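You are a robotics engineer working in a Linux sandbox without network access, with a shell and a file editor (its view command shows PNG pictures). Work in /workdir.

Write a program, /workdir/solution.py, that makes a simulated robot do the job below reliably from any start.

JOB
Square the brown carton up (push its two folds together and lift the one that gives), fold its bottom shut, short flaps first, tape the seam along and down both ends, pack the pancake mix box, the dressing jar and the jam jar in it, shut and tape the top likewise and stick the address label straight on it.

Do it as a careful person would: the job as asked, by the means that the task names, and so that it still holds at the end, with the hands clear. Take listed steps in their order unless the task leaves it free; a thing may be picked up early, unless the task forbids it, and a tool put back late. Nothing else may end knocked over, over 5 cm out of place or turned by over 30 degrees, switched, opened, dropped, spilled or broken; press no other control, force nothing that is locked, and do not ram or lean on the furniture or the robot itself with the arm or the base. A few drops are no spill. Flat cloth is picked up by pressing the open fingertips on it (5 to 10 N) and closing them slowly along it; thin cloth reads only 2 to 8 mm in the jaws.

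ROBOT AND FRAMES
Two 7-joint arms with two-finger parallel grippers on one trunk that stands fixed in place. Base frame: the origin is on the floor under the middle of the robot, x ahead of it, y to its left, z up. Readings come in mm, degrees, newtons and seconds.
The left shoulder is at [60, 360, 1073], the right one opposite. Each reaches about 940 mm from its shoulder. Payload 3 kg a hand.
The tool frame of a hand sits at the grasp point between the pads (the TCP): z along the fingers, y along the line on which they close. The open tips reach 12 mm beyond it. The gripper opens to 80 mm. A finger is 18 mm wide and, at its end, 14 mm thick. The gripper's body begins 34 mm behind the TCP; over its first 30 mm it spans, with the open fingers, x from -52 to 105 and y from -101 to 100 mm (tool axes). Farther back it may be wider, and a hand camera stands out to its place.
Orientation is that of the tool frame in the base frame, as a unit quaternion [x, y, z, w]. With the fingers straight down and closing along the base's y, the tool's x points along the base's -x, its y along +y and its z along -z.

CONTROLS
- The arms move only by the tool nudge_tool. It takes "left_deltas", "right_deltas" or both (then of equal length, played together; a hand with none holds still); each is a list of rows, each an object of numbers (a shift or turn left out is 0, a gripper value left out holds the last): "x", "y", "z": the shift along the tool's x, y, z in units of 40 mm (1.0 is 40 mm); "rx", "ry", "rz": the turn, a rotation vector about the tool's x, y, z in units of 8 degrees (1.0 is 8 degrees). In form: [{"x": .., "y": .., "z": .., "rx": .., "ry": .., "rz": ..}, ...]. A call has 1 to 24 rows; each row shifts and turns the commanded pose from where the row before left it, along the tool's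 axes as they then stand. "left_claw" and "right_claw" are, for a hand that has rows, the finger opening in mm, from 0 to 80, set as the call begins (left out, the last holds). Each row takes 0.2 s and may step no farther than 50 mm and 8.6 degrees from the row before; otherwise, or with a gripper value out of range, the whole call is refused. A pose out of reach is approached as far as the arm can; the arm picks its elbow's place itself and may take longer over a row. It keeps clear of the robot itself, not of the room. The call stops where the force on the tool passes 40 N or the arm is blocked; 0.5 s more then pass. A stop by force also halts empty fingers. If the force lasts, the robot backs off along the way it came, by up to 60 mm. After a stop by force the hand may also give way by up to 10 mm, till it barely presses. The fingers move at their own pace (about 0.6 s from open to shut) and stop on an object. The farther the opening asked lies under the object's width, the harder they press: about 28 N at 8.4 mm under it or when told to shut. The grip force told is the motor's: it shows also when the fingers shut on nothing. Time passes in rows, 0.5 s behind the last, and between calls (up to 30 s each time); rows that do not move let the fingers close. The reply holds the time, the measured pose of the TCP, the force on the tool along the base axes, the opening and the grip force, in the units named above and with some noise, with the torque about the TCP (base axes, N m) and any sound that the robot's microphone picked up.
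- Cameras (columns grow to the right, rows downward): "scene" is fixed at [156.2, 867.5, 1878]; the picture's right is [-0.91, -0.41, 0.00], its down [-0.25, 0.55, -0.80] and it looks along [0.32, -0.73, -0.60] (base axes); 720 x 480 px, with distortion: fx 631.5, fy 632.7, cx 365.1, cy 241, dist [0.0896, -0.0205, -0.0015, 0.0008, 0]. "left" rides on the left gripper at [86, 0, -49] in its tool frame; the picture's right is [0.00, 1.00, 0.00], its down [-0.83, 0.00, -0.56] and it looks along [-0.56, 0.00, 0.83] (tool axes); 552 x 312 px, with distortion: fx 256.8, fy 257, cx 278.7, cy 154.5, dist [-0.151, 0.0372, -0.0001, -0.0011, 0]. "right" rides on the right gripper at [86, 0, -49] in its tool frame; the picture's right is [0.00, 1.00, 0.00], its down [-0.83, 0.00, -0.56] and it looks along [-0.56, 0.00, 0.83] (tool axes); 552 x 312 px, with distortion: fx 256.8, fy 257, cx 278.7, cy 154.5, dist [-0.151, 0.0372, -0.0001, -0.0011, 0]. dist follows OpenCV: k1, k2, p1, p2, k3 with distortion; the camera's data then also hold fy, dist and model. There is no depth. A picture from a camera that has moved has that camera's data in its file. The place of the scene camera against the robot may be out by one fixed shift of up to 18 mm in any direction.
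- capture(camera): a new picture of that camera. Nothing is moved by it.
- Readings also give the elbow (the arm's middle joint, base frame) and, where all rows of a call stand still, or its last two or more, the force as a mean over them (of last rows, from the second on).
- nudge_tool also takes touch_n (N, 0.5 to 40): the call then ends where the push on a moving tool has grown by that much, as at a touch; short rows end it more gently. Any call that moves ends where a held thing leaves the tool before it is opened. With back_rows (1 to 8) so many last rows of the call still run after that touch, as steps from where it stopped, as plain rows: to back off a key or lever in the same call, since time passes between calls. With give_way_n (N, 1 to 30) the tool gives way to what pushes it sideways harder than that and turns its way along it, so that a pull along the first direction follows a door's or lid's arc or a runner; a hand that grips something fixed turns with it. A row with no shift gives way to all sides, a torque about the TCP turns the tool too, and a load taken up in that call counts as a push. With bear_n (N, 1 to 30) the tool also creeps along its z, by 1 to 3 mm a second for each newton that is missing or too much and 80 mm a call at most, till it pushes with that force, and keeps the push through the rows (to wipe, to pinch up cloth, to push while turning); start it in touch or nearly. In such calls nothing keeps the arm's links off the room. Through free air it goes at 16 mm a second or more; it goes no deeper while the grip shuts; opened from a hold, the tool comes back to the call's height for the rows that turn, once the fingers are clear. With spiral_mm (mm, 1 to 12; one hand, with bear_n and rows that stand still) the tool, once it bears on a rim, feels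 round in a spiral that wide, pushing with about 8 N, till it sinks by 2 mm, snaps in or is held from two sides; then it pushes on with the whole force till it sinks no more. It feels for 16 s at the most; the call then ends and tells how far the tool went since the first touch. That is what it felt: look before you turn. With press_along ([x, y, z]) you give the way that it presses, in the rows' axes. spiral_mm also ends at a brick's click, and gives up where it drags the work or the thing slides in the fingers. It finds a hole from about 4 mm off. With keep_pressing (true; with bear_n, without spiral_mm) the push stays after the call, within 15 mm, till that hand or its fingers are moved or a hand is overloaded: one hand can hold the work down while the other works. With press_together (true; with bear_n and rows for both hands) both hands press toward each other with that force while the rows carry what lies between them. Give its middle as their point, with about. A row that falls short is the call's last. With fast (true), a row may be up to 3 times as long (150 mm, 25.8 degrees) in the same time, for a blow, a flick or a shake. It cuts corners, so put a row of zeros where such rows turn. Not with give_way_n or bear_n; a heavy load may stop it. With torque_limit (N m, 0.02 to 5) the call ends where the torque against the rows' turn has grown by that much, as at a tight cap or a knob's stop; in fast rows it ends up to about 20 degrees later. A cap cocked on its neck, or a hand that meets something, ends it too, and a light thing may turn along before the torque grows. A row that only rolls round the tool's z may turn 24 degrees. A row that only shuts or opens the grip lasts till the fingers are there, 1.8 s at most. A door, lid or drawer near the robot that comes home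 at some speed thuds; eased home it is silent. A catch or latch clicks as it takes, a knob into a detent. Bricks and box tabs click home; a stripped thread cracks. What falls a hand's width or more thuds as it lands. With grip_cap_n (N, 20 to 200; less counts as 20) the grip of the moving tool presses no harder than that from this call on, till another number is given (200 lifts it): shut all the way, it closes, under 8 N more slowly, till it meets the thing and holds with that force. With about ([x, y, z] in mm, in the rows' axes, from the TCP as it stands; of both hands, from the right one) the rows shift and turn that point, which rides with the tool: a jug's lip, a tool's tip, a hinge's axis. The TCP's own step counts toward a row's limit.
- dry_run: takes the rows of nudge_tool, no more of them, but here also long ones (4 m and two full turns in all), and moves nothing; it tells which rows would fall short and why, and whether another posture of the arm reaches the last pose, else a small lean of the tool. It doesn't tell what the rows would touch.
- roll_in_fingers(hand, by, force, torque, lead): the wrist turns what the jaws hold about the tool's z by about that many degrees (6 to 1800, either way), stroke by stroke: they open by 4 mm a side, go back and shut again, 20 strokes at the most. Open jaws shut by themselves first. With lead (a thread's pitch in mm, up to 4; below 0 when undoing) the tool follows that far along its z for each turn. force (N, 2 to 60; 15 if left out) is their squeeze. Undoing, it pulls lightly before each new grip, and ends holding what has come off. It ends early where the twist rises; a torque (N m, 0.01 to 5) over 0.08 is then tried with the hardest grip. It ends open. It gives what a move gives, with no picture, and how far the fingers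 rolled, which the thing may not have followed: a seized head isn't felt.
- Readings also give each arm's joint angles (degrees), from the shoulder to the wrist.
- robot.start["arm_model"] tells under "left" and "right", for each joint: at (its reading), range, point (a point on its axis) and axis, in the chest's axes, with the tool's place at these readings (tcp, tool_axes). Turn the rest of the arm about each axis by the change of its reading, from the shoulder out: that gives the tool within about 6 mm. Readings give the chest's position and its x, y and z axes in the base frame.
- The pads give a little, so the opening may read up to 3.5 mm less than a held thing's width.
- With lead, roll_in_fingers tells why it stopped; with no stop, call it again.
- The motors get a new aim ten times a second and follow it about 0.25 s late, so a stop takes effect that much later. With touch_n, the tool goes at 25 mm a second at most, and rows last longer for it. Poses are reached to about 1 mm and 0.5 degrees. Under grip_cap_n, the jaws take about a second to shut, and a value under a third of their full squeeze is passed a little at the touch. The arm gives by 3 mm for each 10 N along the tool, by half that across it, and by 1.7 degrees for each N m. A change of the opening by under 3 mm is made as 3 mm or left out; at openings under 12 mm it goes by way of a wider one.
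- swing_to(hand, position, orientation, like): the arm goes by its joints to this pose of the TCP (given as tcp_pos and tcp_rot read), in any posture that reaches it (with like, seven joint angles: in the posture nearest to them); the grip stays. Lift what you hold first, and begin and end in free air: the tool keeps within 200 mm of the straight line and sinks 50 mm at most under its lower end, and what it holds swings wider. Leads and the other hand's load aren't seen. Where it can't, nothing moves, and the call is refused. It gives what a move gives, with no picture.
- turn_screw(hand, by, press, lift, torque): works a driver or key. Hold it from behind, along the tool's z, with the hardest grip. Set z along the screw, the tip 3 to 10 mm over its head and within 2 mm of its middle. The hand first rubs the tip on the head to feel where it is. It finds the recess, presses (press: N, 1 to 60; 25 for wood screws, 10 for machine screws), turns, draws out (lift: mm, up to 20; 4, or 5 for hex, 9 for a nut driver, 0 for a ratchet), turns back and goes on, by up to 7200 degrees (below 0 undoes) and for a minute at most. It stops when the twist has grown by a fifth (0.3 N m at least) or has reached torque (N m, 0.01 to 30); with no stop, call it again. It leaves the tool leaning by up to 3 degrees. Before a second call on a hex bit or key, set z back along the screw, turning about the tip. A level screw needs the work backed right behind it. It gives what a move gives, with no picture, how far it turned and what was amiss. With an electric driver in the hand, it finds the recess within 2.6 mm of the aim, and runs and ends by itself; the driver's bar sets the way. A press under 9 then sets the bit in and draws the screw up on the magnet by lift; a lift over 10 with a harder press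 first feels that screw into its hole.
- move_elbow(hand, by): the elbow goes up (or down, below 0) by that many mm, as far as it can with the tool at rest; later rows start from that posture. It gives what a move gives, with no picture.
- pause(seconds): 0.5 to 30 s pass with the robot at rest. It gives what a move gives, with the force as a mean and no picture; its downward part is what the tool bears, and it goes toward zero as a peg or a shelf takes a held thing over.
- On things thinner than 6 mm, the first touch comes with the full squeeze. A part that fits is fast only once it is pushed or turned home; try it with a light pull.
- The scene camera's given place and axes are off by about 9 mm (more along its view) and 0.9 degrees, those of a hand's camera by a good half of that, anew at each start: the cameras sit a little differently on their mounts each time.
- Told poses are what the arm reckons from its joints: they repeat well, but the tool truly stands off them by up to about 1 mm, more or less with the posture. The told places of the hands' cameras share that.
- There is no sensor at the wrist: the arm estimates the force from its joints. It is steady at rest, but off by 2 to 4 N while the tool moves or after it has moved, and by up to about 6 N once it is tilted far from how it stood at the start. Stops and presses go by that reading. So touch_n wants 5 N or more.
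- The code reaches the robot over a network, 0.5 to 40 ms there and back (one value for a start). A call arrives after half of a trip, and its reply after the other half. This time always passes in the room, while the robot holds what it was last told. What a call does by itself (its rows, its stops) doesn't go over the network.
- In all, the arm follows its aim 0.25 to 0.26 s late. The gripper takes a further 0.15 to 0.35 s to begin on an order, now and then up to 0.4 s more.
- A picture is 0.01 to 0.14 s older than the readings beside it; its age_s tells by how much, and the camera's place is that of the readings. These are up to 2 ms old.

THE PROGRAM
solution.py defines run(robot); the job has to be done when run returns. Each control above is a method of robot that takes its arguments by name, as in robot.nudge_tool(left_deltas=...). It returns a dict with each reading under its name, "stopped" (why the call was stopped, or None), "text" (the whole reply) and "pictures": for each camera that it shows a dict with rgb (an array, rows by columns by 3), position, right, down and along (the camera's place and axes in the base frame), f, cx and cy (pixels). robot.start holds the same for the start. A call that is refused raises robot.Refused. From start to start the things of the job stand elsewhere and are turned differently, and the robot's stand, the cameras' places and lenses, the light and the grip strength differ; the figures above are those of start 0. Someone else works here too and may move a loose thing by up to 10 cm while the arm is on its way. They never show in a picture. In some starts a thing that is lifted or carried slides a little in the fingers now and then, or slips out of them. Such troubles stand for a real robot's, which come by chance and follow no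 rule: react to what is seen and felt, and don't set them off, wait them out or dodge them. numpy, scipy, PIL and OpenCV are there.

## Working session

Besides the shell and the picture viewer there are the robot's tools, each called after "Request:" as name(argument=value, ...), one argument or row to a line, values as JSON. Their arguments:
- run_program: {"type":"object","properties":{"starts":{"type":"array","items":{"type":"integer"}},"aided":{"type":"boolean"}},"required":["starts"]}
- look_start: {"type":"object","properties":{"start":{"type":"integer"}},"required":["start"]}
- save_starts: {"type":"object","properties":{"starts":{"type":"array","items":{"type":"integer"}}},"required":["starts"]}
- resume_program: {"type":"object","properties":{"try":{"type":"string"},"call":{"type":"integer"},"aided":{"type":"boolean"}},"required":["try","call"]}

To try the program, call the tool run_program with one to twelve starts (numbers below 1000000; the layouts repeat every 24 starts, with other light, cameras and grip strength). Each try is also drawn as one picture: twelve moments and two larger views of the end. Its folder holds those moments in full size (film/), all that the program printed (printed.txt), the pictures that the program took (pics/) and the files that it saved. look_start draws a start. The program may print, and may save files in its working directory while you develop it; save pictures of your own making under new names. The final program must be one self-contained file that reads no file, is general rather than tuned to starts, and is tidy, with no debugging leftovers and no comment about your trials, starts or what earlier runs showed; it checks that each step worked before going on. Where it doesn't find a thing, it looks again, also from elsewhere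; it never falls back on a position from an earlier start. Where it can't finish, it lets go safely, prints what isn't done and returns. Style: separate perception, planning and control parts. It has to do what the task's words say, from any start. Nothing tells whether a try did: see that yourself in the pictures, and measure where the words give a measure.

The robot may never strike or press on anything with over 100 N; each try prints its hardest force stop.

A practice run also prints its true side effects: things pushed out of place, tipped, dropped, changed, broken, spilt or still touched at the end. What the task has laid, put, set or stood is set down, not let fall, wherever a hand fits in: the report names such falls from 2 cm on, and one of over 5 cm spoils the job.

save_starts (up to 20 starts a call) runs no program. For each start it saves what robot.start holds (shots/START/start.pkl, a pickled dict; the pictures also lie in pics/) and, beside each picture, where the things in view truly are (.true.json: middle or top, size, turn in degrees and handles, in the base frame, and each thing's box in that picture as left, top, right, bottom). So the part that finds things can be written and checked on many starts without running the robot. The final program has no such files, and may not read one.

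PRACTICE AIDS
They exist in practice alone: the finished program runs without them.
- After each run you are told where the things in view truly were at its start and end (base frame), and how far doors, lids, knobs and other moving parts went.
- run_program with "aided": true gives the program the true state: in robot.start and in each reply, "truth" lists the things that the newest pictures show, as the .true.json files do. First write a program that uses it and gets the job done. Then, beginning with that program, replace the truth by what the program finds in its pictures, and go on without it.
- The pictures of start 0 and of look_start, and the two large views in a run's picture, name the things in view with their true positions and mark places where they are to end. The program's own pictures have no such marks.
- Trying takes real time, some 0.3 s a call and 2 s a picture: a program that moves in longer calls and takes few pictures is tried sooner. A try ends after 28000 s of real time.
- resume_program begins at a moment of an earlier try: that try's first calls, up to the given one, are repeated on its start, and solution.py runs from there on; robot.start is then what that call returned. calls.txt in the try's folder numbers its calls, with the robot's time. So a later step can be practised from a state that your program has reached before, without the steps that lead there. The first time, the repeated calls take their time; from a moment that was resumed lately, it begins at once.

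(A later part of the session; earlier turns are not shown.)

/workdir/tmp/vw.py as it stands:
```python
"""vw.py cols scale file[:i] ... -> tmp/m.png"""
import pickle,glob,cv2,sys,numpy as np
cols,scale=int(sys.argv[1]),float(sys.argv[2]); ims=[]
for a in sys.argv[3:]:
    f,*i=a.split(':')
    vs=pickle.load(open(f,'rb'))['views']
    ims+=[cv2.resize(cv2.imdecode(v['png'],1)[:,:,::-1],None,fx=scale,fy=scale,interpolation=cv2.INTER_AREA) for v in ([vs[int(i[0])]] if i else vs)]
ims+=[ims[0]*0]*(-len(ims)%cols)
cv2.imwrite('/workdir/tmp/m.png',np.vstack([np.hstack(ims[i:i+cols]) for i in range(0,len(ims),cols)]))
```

```bash
cd /workdir; cat tmp/fake089.txt | cut -c1-170; grep -E "TROUBLE|FAIL|stopped|THUD|SHORT|NOTE (rips|sunk|cut|knob|label)" runs/089*/log.txt | sed -e 's/np.float64//g' -e 's/runs.089_start//' -e 's/.log.txt//' | cut -c1-190
```

```text
0:3 close     t 466 n217 cpu 15 swings 1 gap   6 (21, 4) (8, 4) (117, 'jam j') (2, 'tape ') 
0:4 return_gun t 501 n236 cpu  3 swings 1 gap 310 (27, 4) (9, 4) (399, 'panca') (18, 'label') 
0:5 turn_over t 579 n265 cpu  9 swings 2 gap 165 (27, 4) (9, 4) (11, 'table') (23, 'table') 
0:9 close     t1030 n476 cpu 12 swings 0 gap   6 (17, 6) (8, 7) (63, 'table') (2, 'tape ') 
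0:10 return_gun t1062 n494 cpu 31 swings 1 gap 291 (28, 4) (8, 4) (416, 'table') (18, 'label') 
0:11 label     t1174 n553 cpu 29 swings 1 gap  19 (24, 2) (8, 4) (77, 'table') (33, 'label') 
0 end 1174 553 d p G8/8(165,8,l22,0s) G8/8(165,-8,l22,0s) p* d* j* G8/8(165,8,l22,0s) G8/8(165,-8,l22,1s)
1:7 pack      t 722 n335 cpu 11 swings 1 gap  72 (28, 4) (8, 4) (395, 'panca') (4, 'dress') 
1 end 1170 544 p j G6/6(93,8,l22,0s) G6/6(93,-8,l22,0s) p* d* j* G6/6(93,8,l22,0s) G6/6(93,-8,l22,0s)
5:3 close     t 475 n229 cpu 31 swings 2 gap   6 (27, 4) (8, 4) (111, 'dress') (2, 'tape ') 
5:4 return_gun t 510 n248 cpu 14 swings 1 gap 310 (27, 4) (4, 4) (396, 'panca') (3, 'label') 
5:10 return_gun t1116 n527 cpu 22 swings 1 gap 293 (29, 4) (6, 7) (416, 'table') (3, 'label') 
5 end 1230 588 p d G5/7(162,-88,l49,0s) G4/4(65,-40,l32,0s) G7/8(173,96,l49,0s) j p* d* j* G7/7(156,-88,l41,0s) G7/7(169,91,l49,0s)
7:7 pack      t 751 n356 cpu 64 swings 1 gap  79 (28, 4) (8, 4) (397, 'panca') (4, 'dress') 
7 end 1204 567 p d G8/8(177,0,l32,0s) G8/8(177,0,l32,1s) j p* d* j* G8/8(177,0,l32,0s) G8/8(177,0,l32,0s)
8 end 1178 551 p G8/8(177,0,l32,0s) G8/8(177,0,l32,0s) j p* d* j* G8/8(177,0,l32,0s) G8/8(177,0,l32,0s)
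10 end 1200 567 p G7/7(139,-16,l32,0s) G7/7(139,16,l32,0s) d p* d* j* G7/7(139,-16,l32,0s) G7/7(139,16,l32,0s)
11 end 1151 538 d G8/8(177,0,l32,0s) G8/8(177,0,l32,0s) p* d* j* G8/8(177,0,l32,0s) G8/8(177,-0,l32,0s)
12:3 close     t 460 n217 cpu 75 swings 1 gap   6 (21, 4) (8, 4) (124, 'dress') (2, 'tape ') 
12:4 return_gun t 496 n235 cpu 30 swings 0 gap 310 (27, 4) (9, 1) (376, 'jam j') (16, 'label') 
12 end 1169 550 j p G9/9(157,0,l32,1s) G9/9(157,0,l32,0s) p* d* j* G9/9(157,0,l41,0s) G9/9(157,0,l32,0s)
15:1 square_up t 129 n 65 cpu 45 swings 2 gap  89 (7, 7) (12, 2) (-1, 'table') (9, 'dress') 
15:3 close     t 441 n200 cpu 54 swings 0 gap   6 (20, 4) (6, 4) (110, 'jam j') (2, 'tape ') 
15 end 1200 560 p G9/9(142,32,l32,0s) G9/9(142,-32,l32,0s) j p* d* j* G9/9(142,32,l32,0s) G9/9(142,-32,l32,0s)
16:3 close     t 483 n231 cpu 41 swings 1 gap   6 (20, 4) (8, 4) (110, 'jam j') (2, 'tape ') 
16:4 return_gun t 514 n248 cpu 30 swings 0 gap 310 (27, 4) (8, 4) (376, 'dress') (21, 'tape ') 
16:5 turn_over t 591 n277 cpu 27 swings 2 gap 165 (19, 4) (8, 4) (11, 'table') (23, 'table') 
16:7 pack      t 804 n396 cpu 74 swings 4 gap  12 (27, 4) (5, 7) (15, 'jam j') (4, 'dress') 
16:9 close     t1111 n532 cpu 44 swings 2 gap   6 (17, 6) (8, 4) (63, 'table') (2, 'tape ') 
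16:10 return_gun t1142 n549 cpu 16 swings 0 gap 292 (28, 4) (8, 4) (416, 'table') (21, 'tape ') 
16:11 label     t1260 n609 cpu  9 swings 1 gap  19 (24, 2) (8, 4) (77, 'table') (33, 'label') 
16 end 1260 609 d p j G5/5(111,-24,l32,0s) G5/5(111,24,l32,0s) j p p* d* j* G5/5(111,-24,l32,0s) G5/5(111,24,l32,0s)
17 end 1207 567 p G8/8(177,0,l32,0s) G8/8(177,0,l32,0s) d j p* d* j* G8/8(177,0,l32,0s) G8/8(177,-0,l32,0s)
18:0 survey    t  24 n 16 cpu  4 swings 0 gap 179 (27, 4) (7, 4) (403, 'panca') (111, 'leafl') 
18:1 square_up t 179 n 97 cpu 13 swings 2 gap  76 (5, 7) (11, 4) (-1, 'table') (17, 'jam j') 
18:3 close     t 514 n247 cpu 31 swings 1 gap   6 (20, 4) (6, 4) (106, 'jam j') (2, 'tape ') 
18:4 return_gun t 550 n266 cpu  9 swings 1 gap 310 (27, 4) (6, 4) (398, 'panca') (3, 'label') 
18:6 open_out  t 694 n327 cpu  9 swings 1 gap  47 (27, 4) (8, 4) (58, 'panca') (11, 'jam j') 
18:9 close     t1137 n539 cpu 17 swings 3 gap   6 (17, 6) (6, 4) (63, 'table') (2, 'tape ') 
18:10 return_gun t1172 n558 cpu  9 swings 1 gap 296 (28, 4) (6, 4) (415, 'table') (3, 'label') 
18 end 1286 619 j p d G6/7(172,-88,l49,0s) G2/2(26,-16,l22,0s) G8/8(172,88,l49,0s) d p* d* j* G6/7(172,-88,l49,0s) G2/2(26,-16,l22,0s) G8/8(172,88,l49,0s)
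19:7 pack      t 821 n399 cpu  6 swings 1 gap  26 (28, 4) (6, 4) (376, 'dress') (4, 'dress') 
19:10 return_gun t1216 n586 cpu 19 swings 1 gap 308 (28, 4) (9, 4) (416, 'table') (11, 'tape ') 
19 end 1327 645 j d G9/10(208,16,l41,0s) G2/2(20,0,l22,0s) G8/9(207,-21,l32,0s) j p p* d* j* G7/9(195,16,l32,0s) G3/3(44,-8,l22,0s) G8/10(210,-16,l32,0s) G3/3(29,-8,l41,0
20:4 return_gun t 478 n221 cpu 11 swings 1 gap 310 (27, 4) (7, 7) (394, 'dress') (4, 'tape ') 
20:6 open_out  t 644 n293 cpu 12 swings 1 gap  47 (24, 4) (3, 1) (20, 'dress') (3, 'dress') 
20:10 return_gun t1089 n507 cpu 13 swings 1 gap 301 (29, 4) (7, 7) (416, 'table') (4, 'tape ') 
20 end 1200 566 p G9/9(199,24,l41,0s) G9/9(199,-24,l49,0s) j p p* d* j* G9/9(199,24,l41,0s) G9/9(199,-24,l49,0s)
21:1 square_up t 162 n 84 cpu 16 swings 3 gap  86 (6, 7) (11, 4) (-1, 'table') (22, 'jam j') 
21:3 close     t 469 n222 cpu 20 swings 2 gap   6 (27, 4) (2, 7) (112, 'panca') (2, 'tape ') 
21:11 label     t1196 n571 cpu 11 swings 1 gap  19 (24, 2) (9, 5) (77, 'table') (33, 'label') 
21 end 1196 571 p j G5/5(125,-56,l41,0s) G5/5(125,56,l41,0s) d p* d* j* G5/5(125,-56,l41,0s) G5/5(125,56,l41,0s)
22 end 1182 553 p G7/7(143,16,l32,0s) G7/7(143,-16,l32,0s) j p* d* j* G7/7(143,16,l32,0s) G7/7(143,-16,l32,0s)
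23:7 pack      t 804 n389 cpu 14 swings 1 gap  56 (28, 4) (6, 4) (393, 'panca') (4, 'dress') 
23 end 1258 601 p d G8/8(177,0,l32,0s) G8/8(177,-0,l32,0s) j p d p* d* j* G8/8(177,0,l32,0s) G8/8(177,0,l32,0s)
48:  NOTE sunk ((0.0), (0.0), array([-15.8, -16.3]))
48:  NOTE rips ([(True, (4.5)), (True, (4.5)), (True, (4.5))], 'rrrrrrrrrrrrr', True, (4.5), [])
48:  NOTE cut (18, ['snap'])
48:  NOTE sunk ((-0.1), (-0.5), array([-14.2, -14.5]))
48:  NOTE rips ([(True, (3.0)), (True, (3.0)), (True, (3.0))], 'rrrrrrrrrrrrr', True, (4.5), [])
48:  NOTE cut (18, ['snap'])
48:  NOTE label (array([ 8.8, 37.9,  0. ]), -0.19439957515891534)
49:  NOTE sunk ((-0.1), (-0.5), array([-17.3, -18.9]))
49:  NOTE rips ([(True, (6.0)), (True, (6.0)), (True, (6.0))], 'rrrrrrrrrrrrr', True, (4.5), [])
49:  NOTE cut (18, ['snap'])
49:  NOTE sunk ((0.5), (1.6), array([-19. , -20.2]))
49:  NOTE rips ([(True, (3.0)), (True, (3.0)), (True, (3.0))], 'rrrrrrrrrrrrr', True, (4.5), [])
49:  NOTE cut (18, ['snap'])
49:  NOTE label (array([ 6.1, 35. ,  0. ]), 0.14937005417611443)
50:  NOTE sunk ((0.1), (0.5), array([-14.2, -14.5]))
50:  NOTE rips ([(True, (6.0)), (True, (6.0)), (True, (6.0))], 'rrrrrrrrrrrr', True, (4.5), [])
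50:  NOTE cut (16, ['snap'])
50:  NOTE sunk ((0.1), (0.5), array([-13.9, -14.1]))
50:  NOTE rips ([(True, (4.5)), (True, (4.5)), (True, (4.5))], 'rrrrrrrrrrrrr', True, (4.5), ['snap', 'rip'])
50:  NOTE cut (8, ['snap', 'rip'])
50:  NOTE label (array([ 8.3, 37. ,  0. ]), 0.36963411559594966)
51:  NOTE sunk ((-0.3), (-1.0), array([-10.2, -12.5]))
51:  NOTE rips ([(True, (6.0)), (True, (6.0)), (True, (6.0))], 'rrrrrrrrrrrrr', True, (4.5), [])
51:  NOTE cut (20, ['snap'])
51:  TROUBLE the dressing jar is not in the fingers [('take', 2124)]
51:  NOTE sunk ((0.0), (0.0), array([ -9.7, -12.1]))
51:  NOTE rips ([(True, (4.5)), (True, (4.5)), (True, (4.5))], 'rrrrrrrrrrrrrr', True, (4.5), [])
51:  NOTE cut (18, ['snap'])
51:  NOTE label (array([ 4.7, 35.4,  0. ]), 0.31112622722448235)
55:  NOTE sunk ((0.4), (2.1), array([ -9.7, -12.1]))
55:  NOTE rips ([(True, (6.0)), (True, (6.0)), (True, (7.5))], 'rrrrrrrrrrrr', True, (4.5), [])
55:  NOTE cut (18, ['snap'])
55:  NOTE sunk ((-0.1), (-2.2), array([ -9., -10.]))
55:  NOTE rips ([(True, (3.0)), (True, (3.0)), (True, (3.0))], 'rrrrrrrrrrrrr', True, (4.5), [])
55:  NOTE cut (18, ['snap'])
55:  NOTE label (array([ 2.2, 36.4,  0. ]), -0.40706565345802376)
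57:  NOTE sunk ((0.1), (0.5), array([-15.2, -15.6]))
57:  NOTE rips ([(True, (6.0)), (True, (6.0)), (True, (6.0))], 'rrrrrrrrrrrrr', True, (4.5), [])
57:  NOTE cut (16, ['snap'])
57:  NOTE sunk ((0.3), (1.3), array([-15.2, -15.6]))
57:  NOTE rips ([(True, (6.0)), (True, (6.0)), (True, (6.0))], 'rrrrrrrrrrrrr', True, (4.5), [])
57:  NOTE cut (16, ['snap'])
57:  NOTE label (array([ 1.1, 36.1,  0. ]), -0.2336095032827704)
60:  TROUBLE the jam jar is not in the fingers [('take', 2124)]
60:  NOTE sunk ((0.5), (2.4), array([-26.3, -26.5]))
60:  NOTE rips ([(True, (6.0)), (True, (6.0)), (True, (9.0))], 'rrrrrrrrrrrr', True, (4.5), [])
60:  NOTE cut (18, ['snap'])
60:  NOTE sunk ((0.1), (1.3), array([-25. , -24.5]))
60:  NOTE rips ([(True, (4.5)), (True, (4.5)), (True, (4.5))], 'rrrrrrrrrrrrrr', True, (4.5), [])
60:  NOTE cut (20, ['snap'])
60:  NOTE label (array([ 7.2, 37.1,  0. ]), 0.2600678850416066)
62:  NOTE sunk ((0.1), (3.2), array([-20.5, -21.3]))
62:  NOTE rips ([(False, 4.5), (False, 6.0), (False, 7)], 'rrrrrrrrrrrr', True, (4.5), [])
62:  NOTE cut (18, ['snap'])
62:  TROUBLE the tape has not stuck all along the seam and down both ends [('close', 2410), ('tape', 2596)]
62:  NOTE sunk ((-20.6), (-89.1), array([-20.6, -21.2]))
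62:  NOTE sunk ((5.1), (26.8), array([-21.9, -23.3]))
62:  NOTE sunk ((8.2), (39.9), array([-21.5, -23.8]))
62:  NOTE sunk ((0.4), (4.4), array([-22.6, -24.4]))
62:  NOTE rips ([(False, 4.5), (False, 6.0), (False, 7)], 'rrrrrrrrrrrr', True, (6.0), [])
62:  NOTE cut (20, ['snap'])
62:  TROUBLE the tape has not stuck all along the seam and down both ends [('close', 2410), ('tape', 2596)]
62:  NOTE sunk ((0.2), (8.7), array([-21. , -21.8]))
62:  NOTE rips ([(False, 4.5), (False, 6.0), (False, 7)], 'rrrrrrrrrrr', True, (7.5), [])
62:  NOTE cut (22, ['rip', 'snap'])
62:  TROUBLE the tape has not stuck all along the seam and down both ends [('close', 2410), ('tape', 2596)]
62:FAIL the tape has not stuck all along the seam and down both ends
64:  TROUBLE the dressing jar is not in the fingers [('take', 2124)]
64:  NOTE sunk ((-0.0), (-0.6), array([-7.2, -9. ]))
64:  NOTE rips ([(True, (4.5)), (True, (4.5)), (True, (6.0))], 'rrrrrrrrrrrrr', True, (4.5), [])
64:  NOTE cut (18, ['snap'])
64:  NOTE sunk ((0.3), (-0.6), array([-6.9, -8.5]))
64:  NOTE rips ([(True, (3.0)), (True, (3.0)), (True, (3.0))], 'rrrrrrrrrrrrrr', True, (4.5), [])
64:  NOTE cut (18, ['snap'])
64:  NOTE label (array([ 3.7, 36.9,  0. ]), 0.28794449732086164)
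66:  NOTE sunk ((-0.3), (-0.5), array([-11.2,  -9.7]))
66:  NOTE rips ([(False, 4.5), (True, (9.0)), (True, (10.5))], 'rrrrrrrrrrrrr', True, (4.5), [])
66:  NOTE cut (18, ['snap'])
66:  TROUBLE the tape has not stuck all along the seam and down both ends [('close', 2410), ('tape', 2596)]
66:  NOTE sunk ((0.2), (2.0), array([-11.3, -11.2]))
66:  NOTE rips ([(True, (7.5)), (True, (9.0)), (True, (10.5))], 'rrrrrrrrrrrrr', True, (6.0), [])
66:  NOTE cut (20, ['snap'])
66:  TROUBLE the dressing jar is not in the fingers [('take', 2124)]
66:  NOTE sunk ((0.1), (1.0), array([-12.5, -12. ]))
66:  NOTE rips ([(True, (7.5)), (True, (9.0)), (True, (10.5))], 'rrrrrrrrrrrrr', True, (4.5), [])
66:  NOTE cut (18, ['snap'])
66:  NOTE label (array([-0.4, 34.2,  0. ]), -0.11213177238343515)
68:  NOTE sunk ((-0.2), (0.1), array([-12.4, -13.5]))
68:  NOTE rips ([(True, (6.0)), (True, (6.0)), (True, (7.5))], 'rrrrrrrrrrrrr', True, (4.5), [])
68:  NOTE cut (18, ['snap'])
68:  TROUBLE the jam jar is not in the fingers [('take', 2124)]
68:  TROUBLE the jam jar cannot be set aside [('open_out', 2450), ('shift', 2208), ('carry', 2177), ('approach', 2081), ('fetching', 1674), ('shifting', 1661)]
68:  TROUBLE the jam jar cannot be shifted [('open_out', 2450), ('shift', 2209)]
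68:  TROUBLE the jam jar cannot be shifted [('open_out', 2450), ('shift', 2209)]
68:FAIL the jam jar cannot be shifted
69:  TROUBLE stopped in row 24 (right hand): the held thing left the tool; the commanded pose is now the measured one [('close', 2410), ('tape', 2586), ('bring_gun', 2519), ('reach', 1917), 
69:  TROUBLE the tape gun is not to be seen [('close', 2401), ('stage_gun', 2492), ('find', 2061)]
69:  TROUBLE the tape gun is not to be seen [('close', 2401), ('stage_gun', 2492), ('find', 2061)]
69:FAIL the tape gun is not to be seen
```

```bash
cd /workdir; grep -E "== 3" -B3 -A60 runs/089_start69/log.txt | cut -c1-170; grep -E "== 5" -A50 runs/089_start68/log.txt | cut -c1-170
```

```text
    8 t189   cart 312/361 [ 630.2 -325.4] -0.1  91.0   
== 2 stand_up 189 call 82
    9 t231   cart 308/394 [ 645.1 -212.8] -0.2 [-1  0  1  0] 86.9   
== 3 close 231 call 98
   10 t249 r   tape 86/86 [ 943.  -539.7] 92   
   11 t269 r   tape 85/103 [ 944.6 -539.7] 92   
   12 t296 r   tape 85/86 [ 837.2 -465. ] 36   
   13 t304   cart 312/394 cart 164/323 [ 644.  -214.6] 0.3 [ 1 -2  0  1] 85.0   
   14 t350   cart 275/349 [ 640.7 -211. ] -0.2 [ 0 53 -1  2] 85.5   
   15 t388   cart 245/286 [ 639.6 -213.9] -0.4 [ 0 56 -1 55] 87.2   
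   16 t461   cart 103/103 [ 636.1 -208.3] -1.8 [90 90 90 90] 87.8   
   17 t466 r   tape 85/86 [ 836.9 -465.1] 36   
   18 t473 r   tape 60/75 [ 836.6 -465.4] 37   
   19 t481 seat [ 0.7 -1.1 17.5] [0.4 0.3 3. ] 22.1 None
   20 t496 state [101.  60. -61.  94.  34.  31.  38.] [-62.  54.  69.  83.  23.  75.  55.]
  TROUBLE stopped in row 24 (right hand): the held thing left the tool; the commanded pose is now the measured one [('close', 2410), ('tape', 2586), ('bring_gun', 2519), 
   21 t518 r MISS  tape 4/53 [ 773.6 -346.5] -33   
   22 t521 r MISS  tape 7/96 [ 773.6 -346.5] -33   
   23 t525 r MISS  [ 773.6 -346.5] -33   
   24 t527 r MISS  tape 2/56 [ 773.6 -346.5] -33   
   25 t530 r MISS  tape 3/64 [ 773.6 -346.5] -33   
   26 t532 r MISS  tape 1/53 [ 773.6 -346.5] -33   
   27 t534 r MISS  [ 773.6 -346.5] -33   
   28 t537 r MISS  tape 2/42 [ 773.6 -346.5] -33   
   29 t543 r MISS  tape 6/84 [ 773.6 -346.5] -33   
   30 t543 state [ 28. -34.  -7. 147.  -4.  67.  24.] [-30.  39.  38.  82. -31.  69. -67.]
  TROUBLE the tape gun is not to be seen [('close', 2401), ('stage_gun', 2492), ('find', 2061)]
   31 t554 r MISS  tape 2/65 [ 773.6 -346.5] -33   
   32 t557 r MISS  tape 0/67 [ 773.6 -346.5] -33   
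   33 t561 r MISS  [ 773.6 -346.5] -33   
   34 t563 r MISS  [ 773.6 -346.5] -33   
   35 t565 r MISS  tape 3/83 [ 773.6 -346.5] -33   
   36 t568 r MISS  tape 2/53 [ 773.6 -346.5] -33   
   37 t570 r MISS  [ 773.6 -346.5] -33   
   38 t573 r MISS  [ 773.6 -346.5] -33   
   39 t583 r MISS  tape 6/84 [ 773.6 -346.5] -33   
   40 t583 state [ 28. -34.  -6. 147.  -4.  67.  24.] [-50.  67.  83.  79. -71.  91. -53.]
  TROUBLE the tape gun is not to be seen [('close', 2401), ('stage_gun', 2492), ('find', 2061)]
FAIL the tape gun is not to be seen
 t594 L [ 400.   230.3 1099.9] F[-1.3 -1.3 -2.3] w30.1 R [ 429.4 -520.  1099.5] F[-0.7 -0.1  0.7] w79.5
== 5 turn_over 674 call 232
   25 t681   cart 112/143 cart 97/212 [ 640.7 -206.1] -1.7 [90 90 90 90] 87.8   
   26 t730   cart 128/154 cart 33/117 [ 661.1 -215.9] 0.2  87.8   
   27 t774   cart 256/309 cart 104/237 [ 646.2 -216. ] 0.3 [ 1  1  0 -1] 92.2   
== 6 open_out 774 call 261
   28 t794 r   jam  15/15 [831.5  59. ] 0   
   29 t809 l   jam  10/17 [827.3  54.8] 0   
   30 t813 state [ 28.  67. -11.  56.  13.  44.  -5.] [-26. -27.   2. 141.   1.  65. -24.]
  TROUBLE the jam jar is not in the fingers [('take', 2124)]
   31 t832 r   jam  15/15 [856.2  -1.4] 0  BY 65 
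   32 t832 state [ 38. -35. -15. 147.  -9.  68.  29.] [  2.  22.  30.  96. -13.  57.   8.]
  TROUBLE the jam jar cannot be set aside [('open_out', 2450), ('shift', 2208), ('carry', 2177), ('approach', 2081), ('fetching', 1674), ('shifting', 1661)]
   33 t837 state [ 38. -35. -15. 147.  -9.  68.  29.] [-26. -27.   3. 141.   2.  65. -25.]
  TROUBLE the jam jar cannot be shifted [('open_out', 2450), ('shift', 2209)]
   34 t838 state [ 38. -35. -15. 147.  -9.  68.  29.] [-26. -27.   3. 141.   2.  65. -25.]
  TROUBLE the jam jar cannot be shifted [('open_out', 2450), ('shift', 2209)]
FAIL the jam jar cannot be shifted
 t840 L [ 400.4  228.9 1099.9] F[ 0.3  1.1 -0.2] w38.1 R [ 430.5 -519.5 1099.8] F[-0.6  0.5  0.7] w80.1
```

View /workdir/runs/089_start69/film.png

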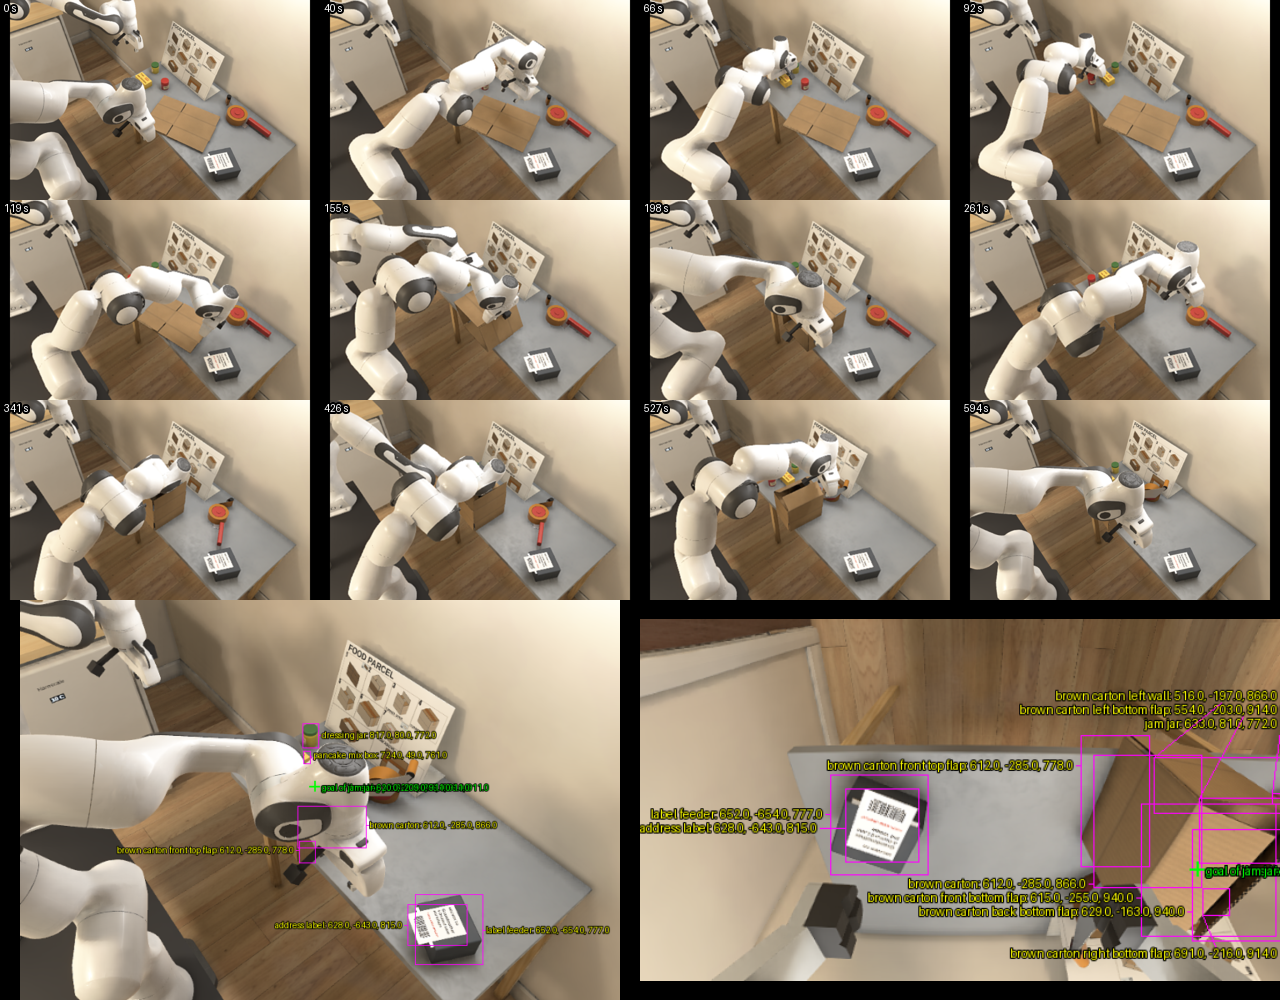

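```bash
cd /workdir; grep -E "seat|start" runs/089_start{62,66,55,48}/log.txt | sed -e 's/runs.089_start//' | cut -c1-120; grep -n "mount" runs/089_start*/log.txt | sed -e 's/runs.089_start//' | grep -oE "^[0-9]+|mount [^l]*" | paste - - | cut -c1-80; grep -B3 -A3 "not in the fingers" runs/089_start{51,60,64,66}/log.txt | sed -e 's/runs.089_start//' | cut -c1-130; python3 tmp/vw.py 3 1 runs/089_start69/look019.pkl runs/089_start69/look02[1278].pkl runs/089_start69/look029.pkl; ls runs/089_start69; grep -n "held thing" runs/089_start69/calls.txt | cut -c1-300
```

```text
62/log.txt:   16 t444 seat [ 2.  -1.2 21.8] [-0.5  1.   1.6] 21.9 None
62/log.txt:   17 t465 start [ 1.7 -1.6 19.8] [-2.4 -0.3 -2.4] 21.9 None
62/log.txt:   24 t628 seat [ 0.2  3.7 20.5] [-1.8 -2.3  1.7] 21.9 None
62/log.txt:   25 t647 start [-0.8  4.2 21.1] [-1.6 -0.7 -3.1] 21.9 None
62/log.txt:   28 t688 seat [-0.5  3.1  4.6] [-1.4 -1.3  0.8] 21.9 None
62/log.txt:   29 t709 start [-1.4  3.2 19.1] [-2.1 -0.5 -3.8] 21.9 None
62/log.txt:   32 t753 seat [0.3 3.2 6.7] [-1.  -0.3  1. ] 21.9 None
62/log.txt:   33 t773 start [-0.3  3.8 22.4] [-0.7 -0.3 -3.3] 21.9 None
62/log.txt:   36 t816 seat [-0.8  2.5  7.2] [-1.7  0.6  1.9] 21.9 None
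62/log.txt:   37 t836 start [-0.7  1.6 22.6] [-2.  -0.7 -2.2] 21.9 None
62/log.txt:   44 t1006 seat [ 0.5  1.3 18.4] [-0.9 -0.6  0.6] 21.9 None
62/log.txt:   45 t1026 start [ 0.7  1.4 17.8] [-0.8 -1.  -3.4] 21.9 None
66/log.txt:   25 t598 seat [ 2.  -4.1 20.1] [-0.7 -0.1  2.6] 22.0 None
66/log.txt:   26 t617 start [ 0.3 -4.9 18.8] [ 1.1  3.1 -7.1] 22.0 None
66/log.txt:   33 t779 seat [-0.3 -2.2 19.3] [0.5 1.8 4.2] 22.0 None
66/log.txt:   34 t797 start [-0.6 -1.8 19.3] [ 0.5  3.3 -6.9] 22.0 None
66/log.txt:   77 t1736 seat [-2.9 -5.4 17.9] [ 0.6  0.7 -1.1] 22.0 None
66/log.txt:   78 t1749 start [-0.1 -9.1 18. ] [ 1.2  3.1 -8. ] 22.0 None
55/log.txt:   19 t468 seat [-0.2  1.3 20. ] [-0.7  0.2 -0.2] 22.0 None
55/log.txt:   20 t491 start [ 0.9 -0.2 20. ] [ 1.4 -3.7 -1.8] 22.0 None
55/log.txt:   56 t1276 seat [-2.1 -2.5 19.5] [-1.9  2.3 -0.7] 22.0 None
55/log.txt:   57 t1293 start [-2.1 -5.5 18.5] [ 2.1 -3.6 -0.4] 22.0 None
48/log.txt:   19 t485 seat [ 1.6 -2.2 24.3] [-0.2 -0.4  0.1] 21.9 None
48/log.txt:   20 t506 start [ 4.2 -1.8 20.6] [-4.1  0.5 -0.9] 21.9 None
48/log.txt:   55 t1264 seat [-1.6 -7.4 21.2] [-2.   0.6 -1.1] 21.9 None
48/log.txt:   56 t1280 start [-1.  -8.4 19.9] [-5.8 -0.7 -2.7] 21.9 None
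48	mount [ 4.7 -1.6  1.6] [-0.2  0.8  0.1] tab
49	mount [-3.1 -2.7  4.2] [-0.1 -0.2 -0.2] tab
50	mount [1.  1.3 3.3] [-0.1 -0.2 -0.2] tab
51	mount [-0.9  3.5 -0.3] [ 0.1 -0.1  0. ] tab
55	mount [ 4.6  2.5 -2.8] [ 0.2  0.  -0.3] tab
57	mount [-2.   1.1  4.4] [-0.4 -0.3  0.4] tab
60	mount [ 2.4  0.3 15.9] [-0.   0.4 -0. ] tab
62	mount [ 3.3 -0.4 10.1] [ 0.2  0.3 -0.2] tab
64	mount [ 4.3 -1.8 -7.4] [-0.2  0.   0.3] tab
66	mount [ 0.1 -4.3 -4.2] [-0.4  0.4  0.3] tab
68	mount [-3.6  0.5  0.6] [-0.1  0.1  0.5] tab
69	mount [-5.4  3.7  5.2] [-0.3  0.3 -0.7] tab
51/log.txt-   39 t927 r   dres 17/17 [736.2   7.2] 0   
51/log.txt-   40 t932 r   dres 17/17 [737.1   6.9] 0   
51/log.txt-   41 t936 state [-23. -44.  37. 146.  26.  73.  -2.] [ 45.  62. -21.  66.   6.  53.  83.]
51/log.txt:  TROUBLE the dressing jar is not in the fingers [('take', 2124)]
51/log.txt-   42 t950 r   dres 16/16 [822.1 -32.5] 0  BY 94 
51/log.txt-   43 t954 r   dres 18/18 [822.1 -32.4] 0   
51/log.txt-   44 t979 r   dres 26/28 [ 708.6 -213.8] -3   
--
60/log.txt-    2 t52 r   jam  17/17 [629.   38.2] 0   
60/log.txt-    3 t55 r   jam  18/18 [629.7  38.9] 0   
60/log.txt-    4 t60 state [ 25. -34.  -4. 147.  -2.  67.  23.] [34. 46.  1. 91. -1. 43.  0.]
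60/log.txt:  TROUBLE the jam jar is not in the fingers [('take', 2124)]
60/log.txt-    5 t73 r   jam  16/16 [715.2  48.3] 0  BY 86 
60/log.txt-    6 t77 r   jam  18/18 [715.3  49. ] 0   
60/log.txt-    7 t95 r   panc 34/36 [611.8 -51.2] 0   
--
64/log.txt-    2 t52 r   dres 16/16 [609.8   6.2] 0   
64/log.txt-    3 t55 r   dres 18/18 [609.7   6.1] 0   
64/log.txt-    4 t60 state [ 22. -34.  -1. 147.  -1.  67.  22.] [ 27.  41.   8. 101.  -8.  39.   5.]
64/log.txt:  TROUBLE the dressing jar is not in the fingers [('take', 2124)]
64/log.txt-    5 t73 r   dres 16/16 [698.7  49.3] 0  BY 99 
64/log.txt-    6 t80 r   dres 18/18 [698.2  49.3] 0   
64/log.txt-    7 t98 r   jam  17/17 [701.8 -22.4] 0   
--
66/log.txt-   45 t1134 r   dres 16/16 [796.8  95.2] 0   
66/log.txt-   46 t1145 l   dres 16/18 [796.6 100.5] 0   
66/log.txt-   47 t1150 state [24. 65. -8. 56.  8. 60. -3.] [  8. -31. -28. 141. -15.  67. -10.]
66/log.txt:  TROUBLE the dressing jar is not in the fingers [('take', 2124)]
66/log.txt-   48 t1164 r   dres 17/17 [808.   30.9] 0  BY 65 
66/log.txt-   49 t1178 l   dres 18/18 [810.3  33.1] 0   
66/log.txt-   50 t1200   cart 209/283 [ 646.2 -217.2] 0.1 [ 1 -2  0  1] 92.2   
calls.txt
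film
film.png
log.txt
look001.pkl
look002.pkl
look003.pkl
look004.pkl
look005.pkl
look006.pkl
look007.pkl
look008.pkl
look009.pkl
look010.pkl
look011.pkl
look012.pkl
look013.pkl
look014.pkl
look015.pkl
look016.pkl
look017.pkl
look018.pkl
look019.pkl
look020.pkl
look021.pkl
look022.pkl
look023.pkl
look024.pkl
look025.pkl
look026.pkl
look027.pkl
look028.pkl
look029.pkl
look030.pkl
look031.pkl
look032.pkl
look033.pkl
look034.pkl
look035.pkl
look036.pkl
look037.pkl
look038.pkl
look039.pkl
look040.pkl
pics
printed.txt
solution.py
```

View /workdir/tmp/m.png

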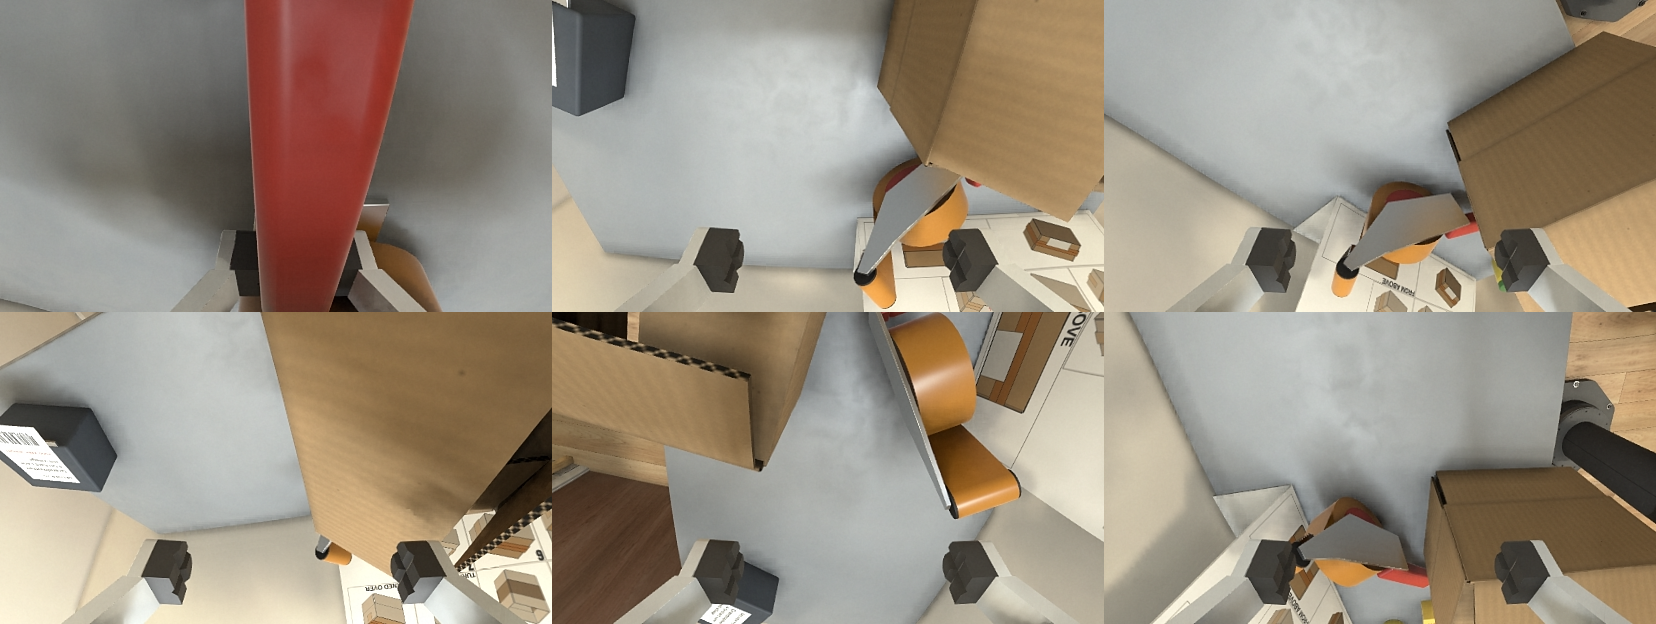

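```bash
cd /workdir; head -5 runs/089_start69/calls.txt | cut -c1-200; awk -F'[ :]+' '{print}' runs/089_start69/calls.txt | sed -n 196,216p | cut -c1-220; echo; grep -vE "^\s*$" runs/089_start62/log.txt | sed -n 14,50p | cut -c1-150;  python3 tmp/vw.py 3 1 runs/089_start62/look01[678].pkl runs/089_start62/look02[59].pkl runs/089_start62/look033.pkl
```

```text
1 0.1 s dry_run
2 2.8 s nudge_tool
3 3.0 s dry_run
4 5.3 s nudge_tool
5 5.3 s capture
196 458.7 s dry_run
197 460.9 s nudge_tool
198 461.0 s capture
199 463.0 s dry_run
200 465.9 s nudge_tool
201 465.9 s capture
202 470.8 s nudge_tool
203 470.9 s dry_run
204 473.0 s nudge_tool
205 473.0 s capture
206 477.6 s nudge_tool
207 479.5 s nudge_tool
208 481.1 s nudge_tool
209 481.1 s capture
210 482.1 s capture
211 483.2 s nudge_tool
212 485.5 s nudge_tool
213 487.0 s nudge_tool
214 489.6 s dry_run
215 495.5 s nudge_tool
216 496.5 s pause

    7 t212 r   tape 86/86 [ 915.6 -607.8] 90   
    8 t228 r   tape 77/103 [ 917.4 -607.5] 90   
    9 t257 r   tape 83/86 [ 794.3 -480.5] 87   
   10 t264   cart 264/392 cart 188/397 [ 641.1 -214.1] -0.5 [-1  0  2 -3] 86.0   
   11 t311   cart 244/355 [ 641.6 -211.8] -0.9 [-1 55 -1 -3] 87.2   
   12 t349   cart 249/311 [ 646.  -214.2] -0.9 [-2 56 -1 56] 87.3   
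   13 t422   cart 98/101 [ 644.8 -206.5] -1.2 [90 90 90 90] 87.8   
   14 t427 r   tape 84/86 [ 794.5 -480.6] 87   
   15 t436 r   tape 56/69 [ 794.5 -481. ] 87   
   16 t444 seat [ 2.  -1.2 21.8] [-0.5  1.   1.6] 21.9 None
  NOTE sunk (np.float64(0.1), np.float64(3.2), array([-20.5, -21.3]))
   17 t465 start [ 1.7 -1.6 19.8] [-2.4 -0.3 -2.4] 21.9 None
  NOTE rips ([(False, 4.5), (False, 6.0), (False, 7)], 'rrrrrrrrrrrr', True, np.float64(4.5), [])
   18 t529 near [ 3.2  3.  18.4] [-8.5  0.3 -2.8] 21.9 None
    heard t543 ['heard: snap']
  NOTE cut (18, ['snap'])
   19 t568 state [ 19. -34.   2. 147.   1.  67.  20.] [  -7.   54.   -7.   66.    6.   60. -102.]
  TROUBLE the tape has not stuck all along the seam and down both ends [('close', 2410), ('tape', 2596)]
   20 t579 r   tape 86/86 [ 794.1 -483.3] 87   
   21 t586   cart 117/142 cart 131/205 [ 645.2 -205.5] -0.1 [90 90 90 90] 87.8   
   22 t611 r   tape 84/86 [ 794.2 -483.2] 87   
   23 t620 r   tape 60/70 [ 794.3 -483.9] 87   
   24 t628 seat [ 0.2  3.7 20.5] [-1.8 -2.3  1.7] 21.9 None
  NOTE sunk (np.float64(-20.6), np.float64(-89.1), array([-20.6, -21.2]))
   25 t647 start [-0.8  4.2 21.1] [-1.6 -0.7 -3.1] 21.9 None
   26 t671 r   tape 83/86 [ 794.9 -483.6] 87   
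   27 t680 r   tape 60/71 [ 794.9 -484.5] 87   
   28 t688 seat [-0.5  3.1  4.6] [-1.4 -1.3  0.8] 21.9 None
  NOTE sunk (np.float64(5.1), np.float64(26.8), array([-21.9, -23.3]))
   29 t709 start [-1.4  3.2 19.1] [-2.1 -0.5 -3.8] 21.9 None
   30 t733 r   tape 75/86 [ 794.3 -483.2] 86   
   31 t745 r   tape 62/72 [ 794.4 -484. ] 86   
   32 t753 seat [0.3 3.2 6.7] [-1.  -0.3  1. ] 21.9 None
  NOTE sunk (np.float64(8.2), np.float64(39.9), array([-21.5, -23.8]))
   33 t773 start [-0.3  3.8 22.4] [-0.7 -0.3 -3.3] 21.9 None
   34 t797 r   tape 85/86 [ 794.1 -484.8] 86   
   35 t808 r   tape 59/70 [ 794.4 -485.5] 86   
```

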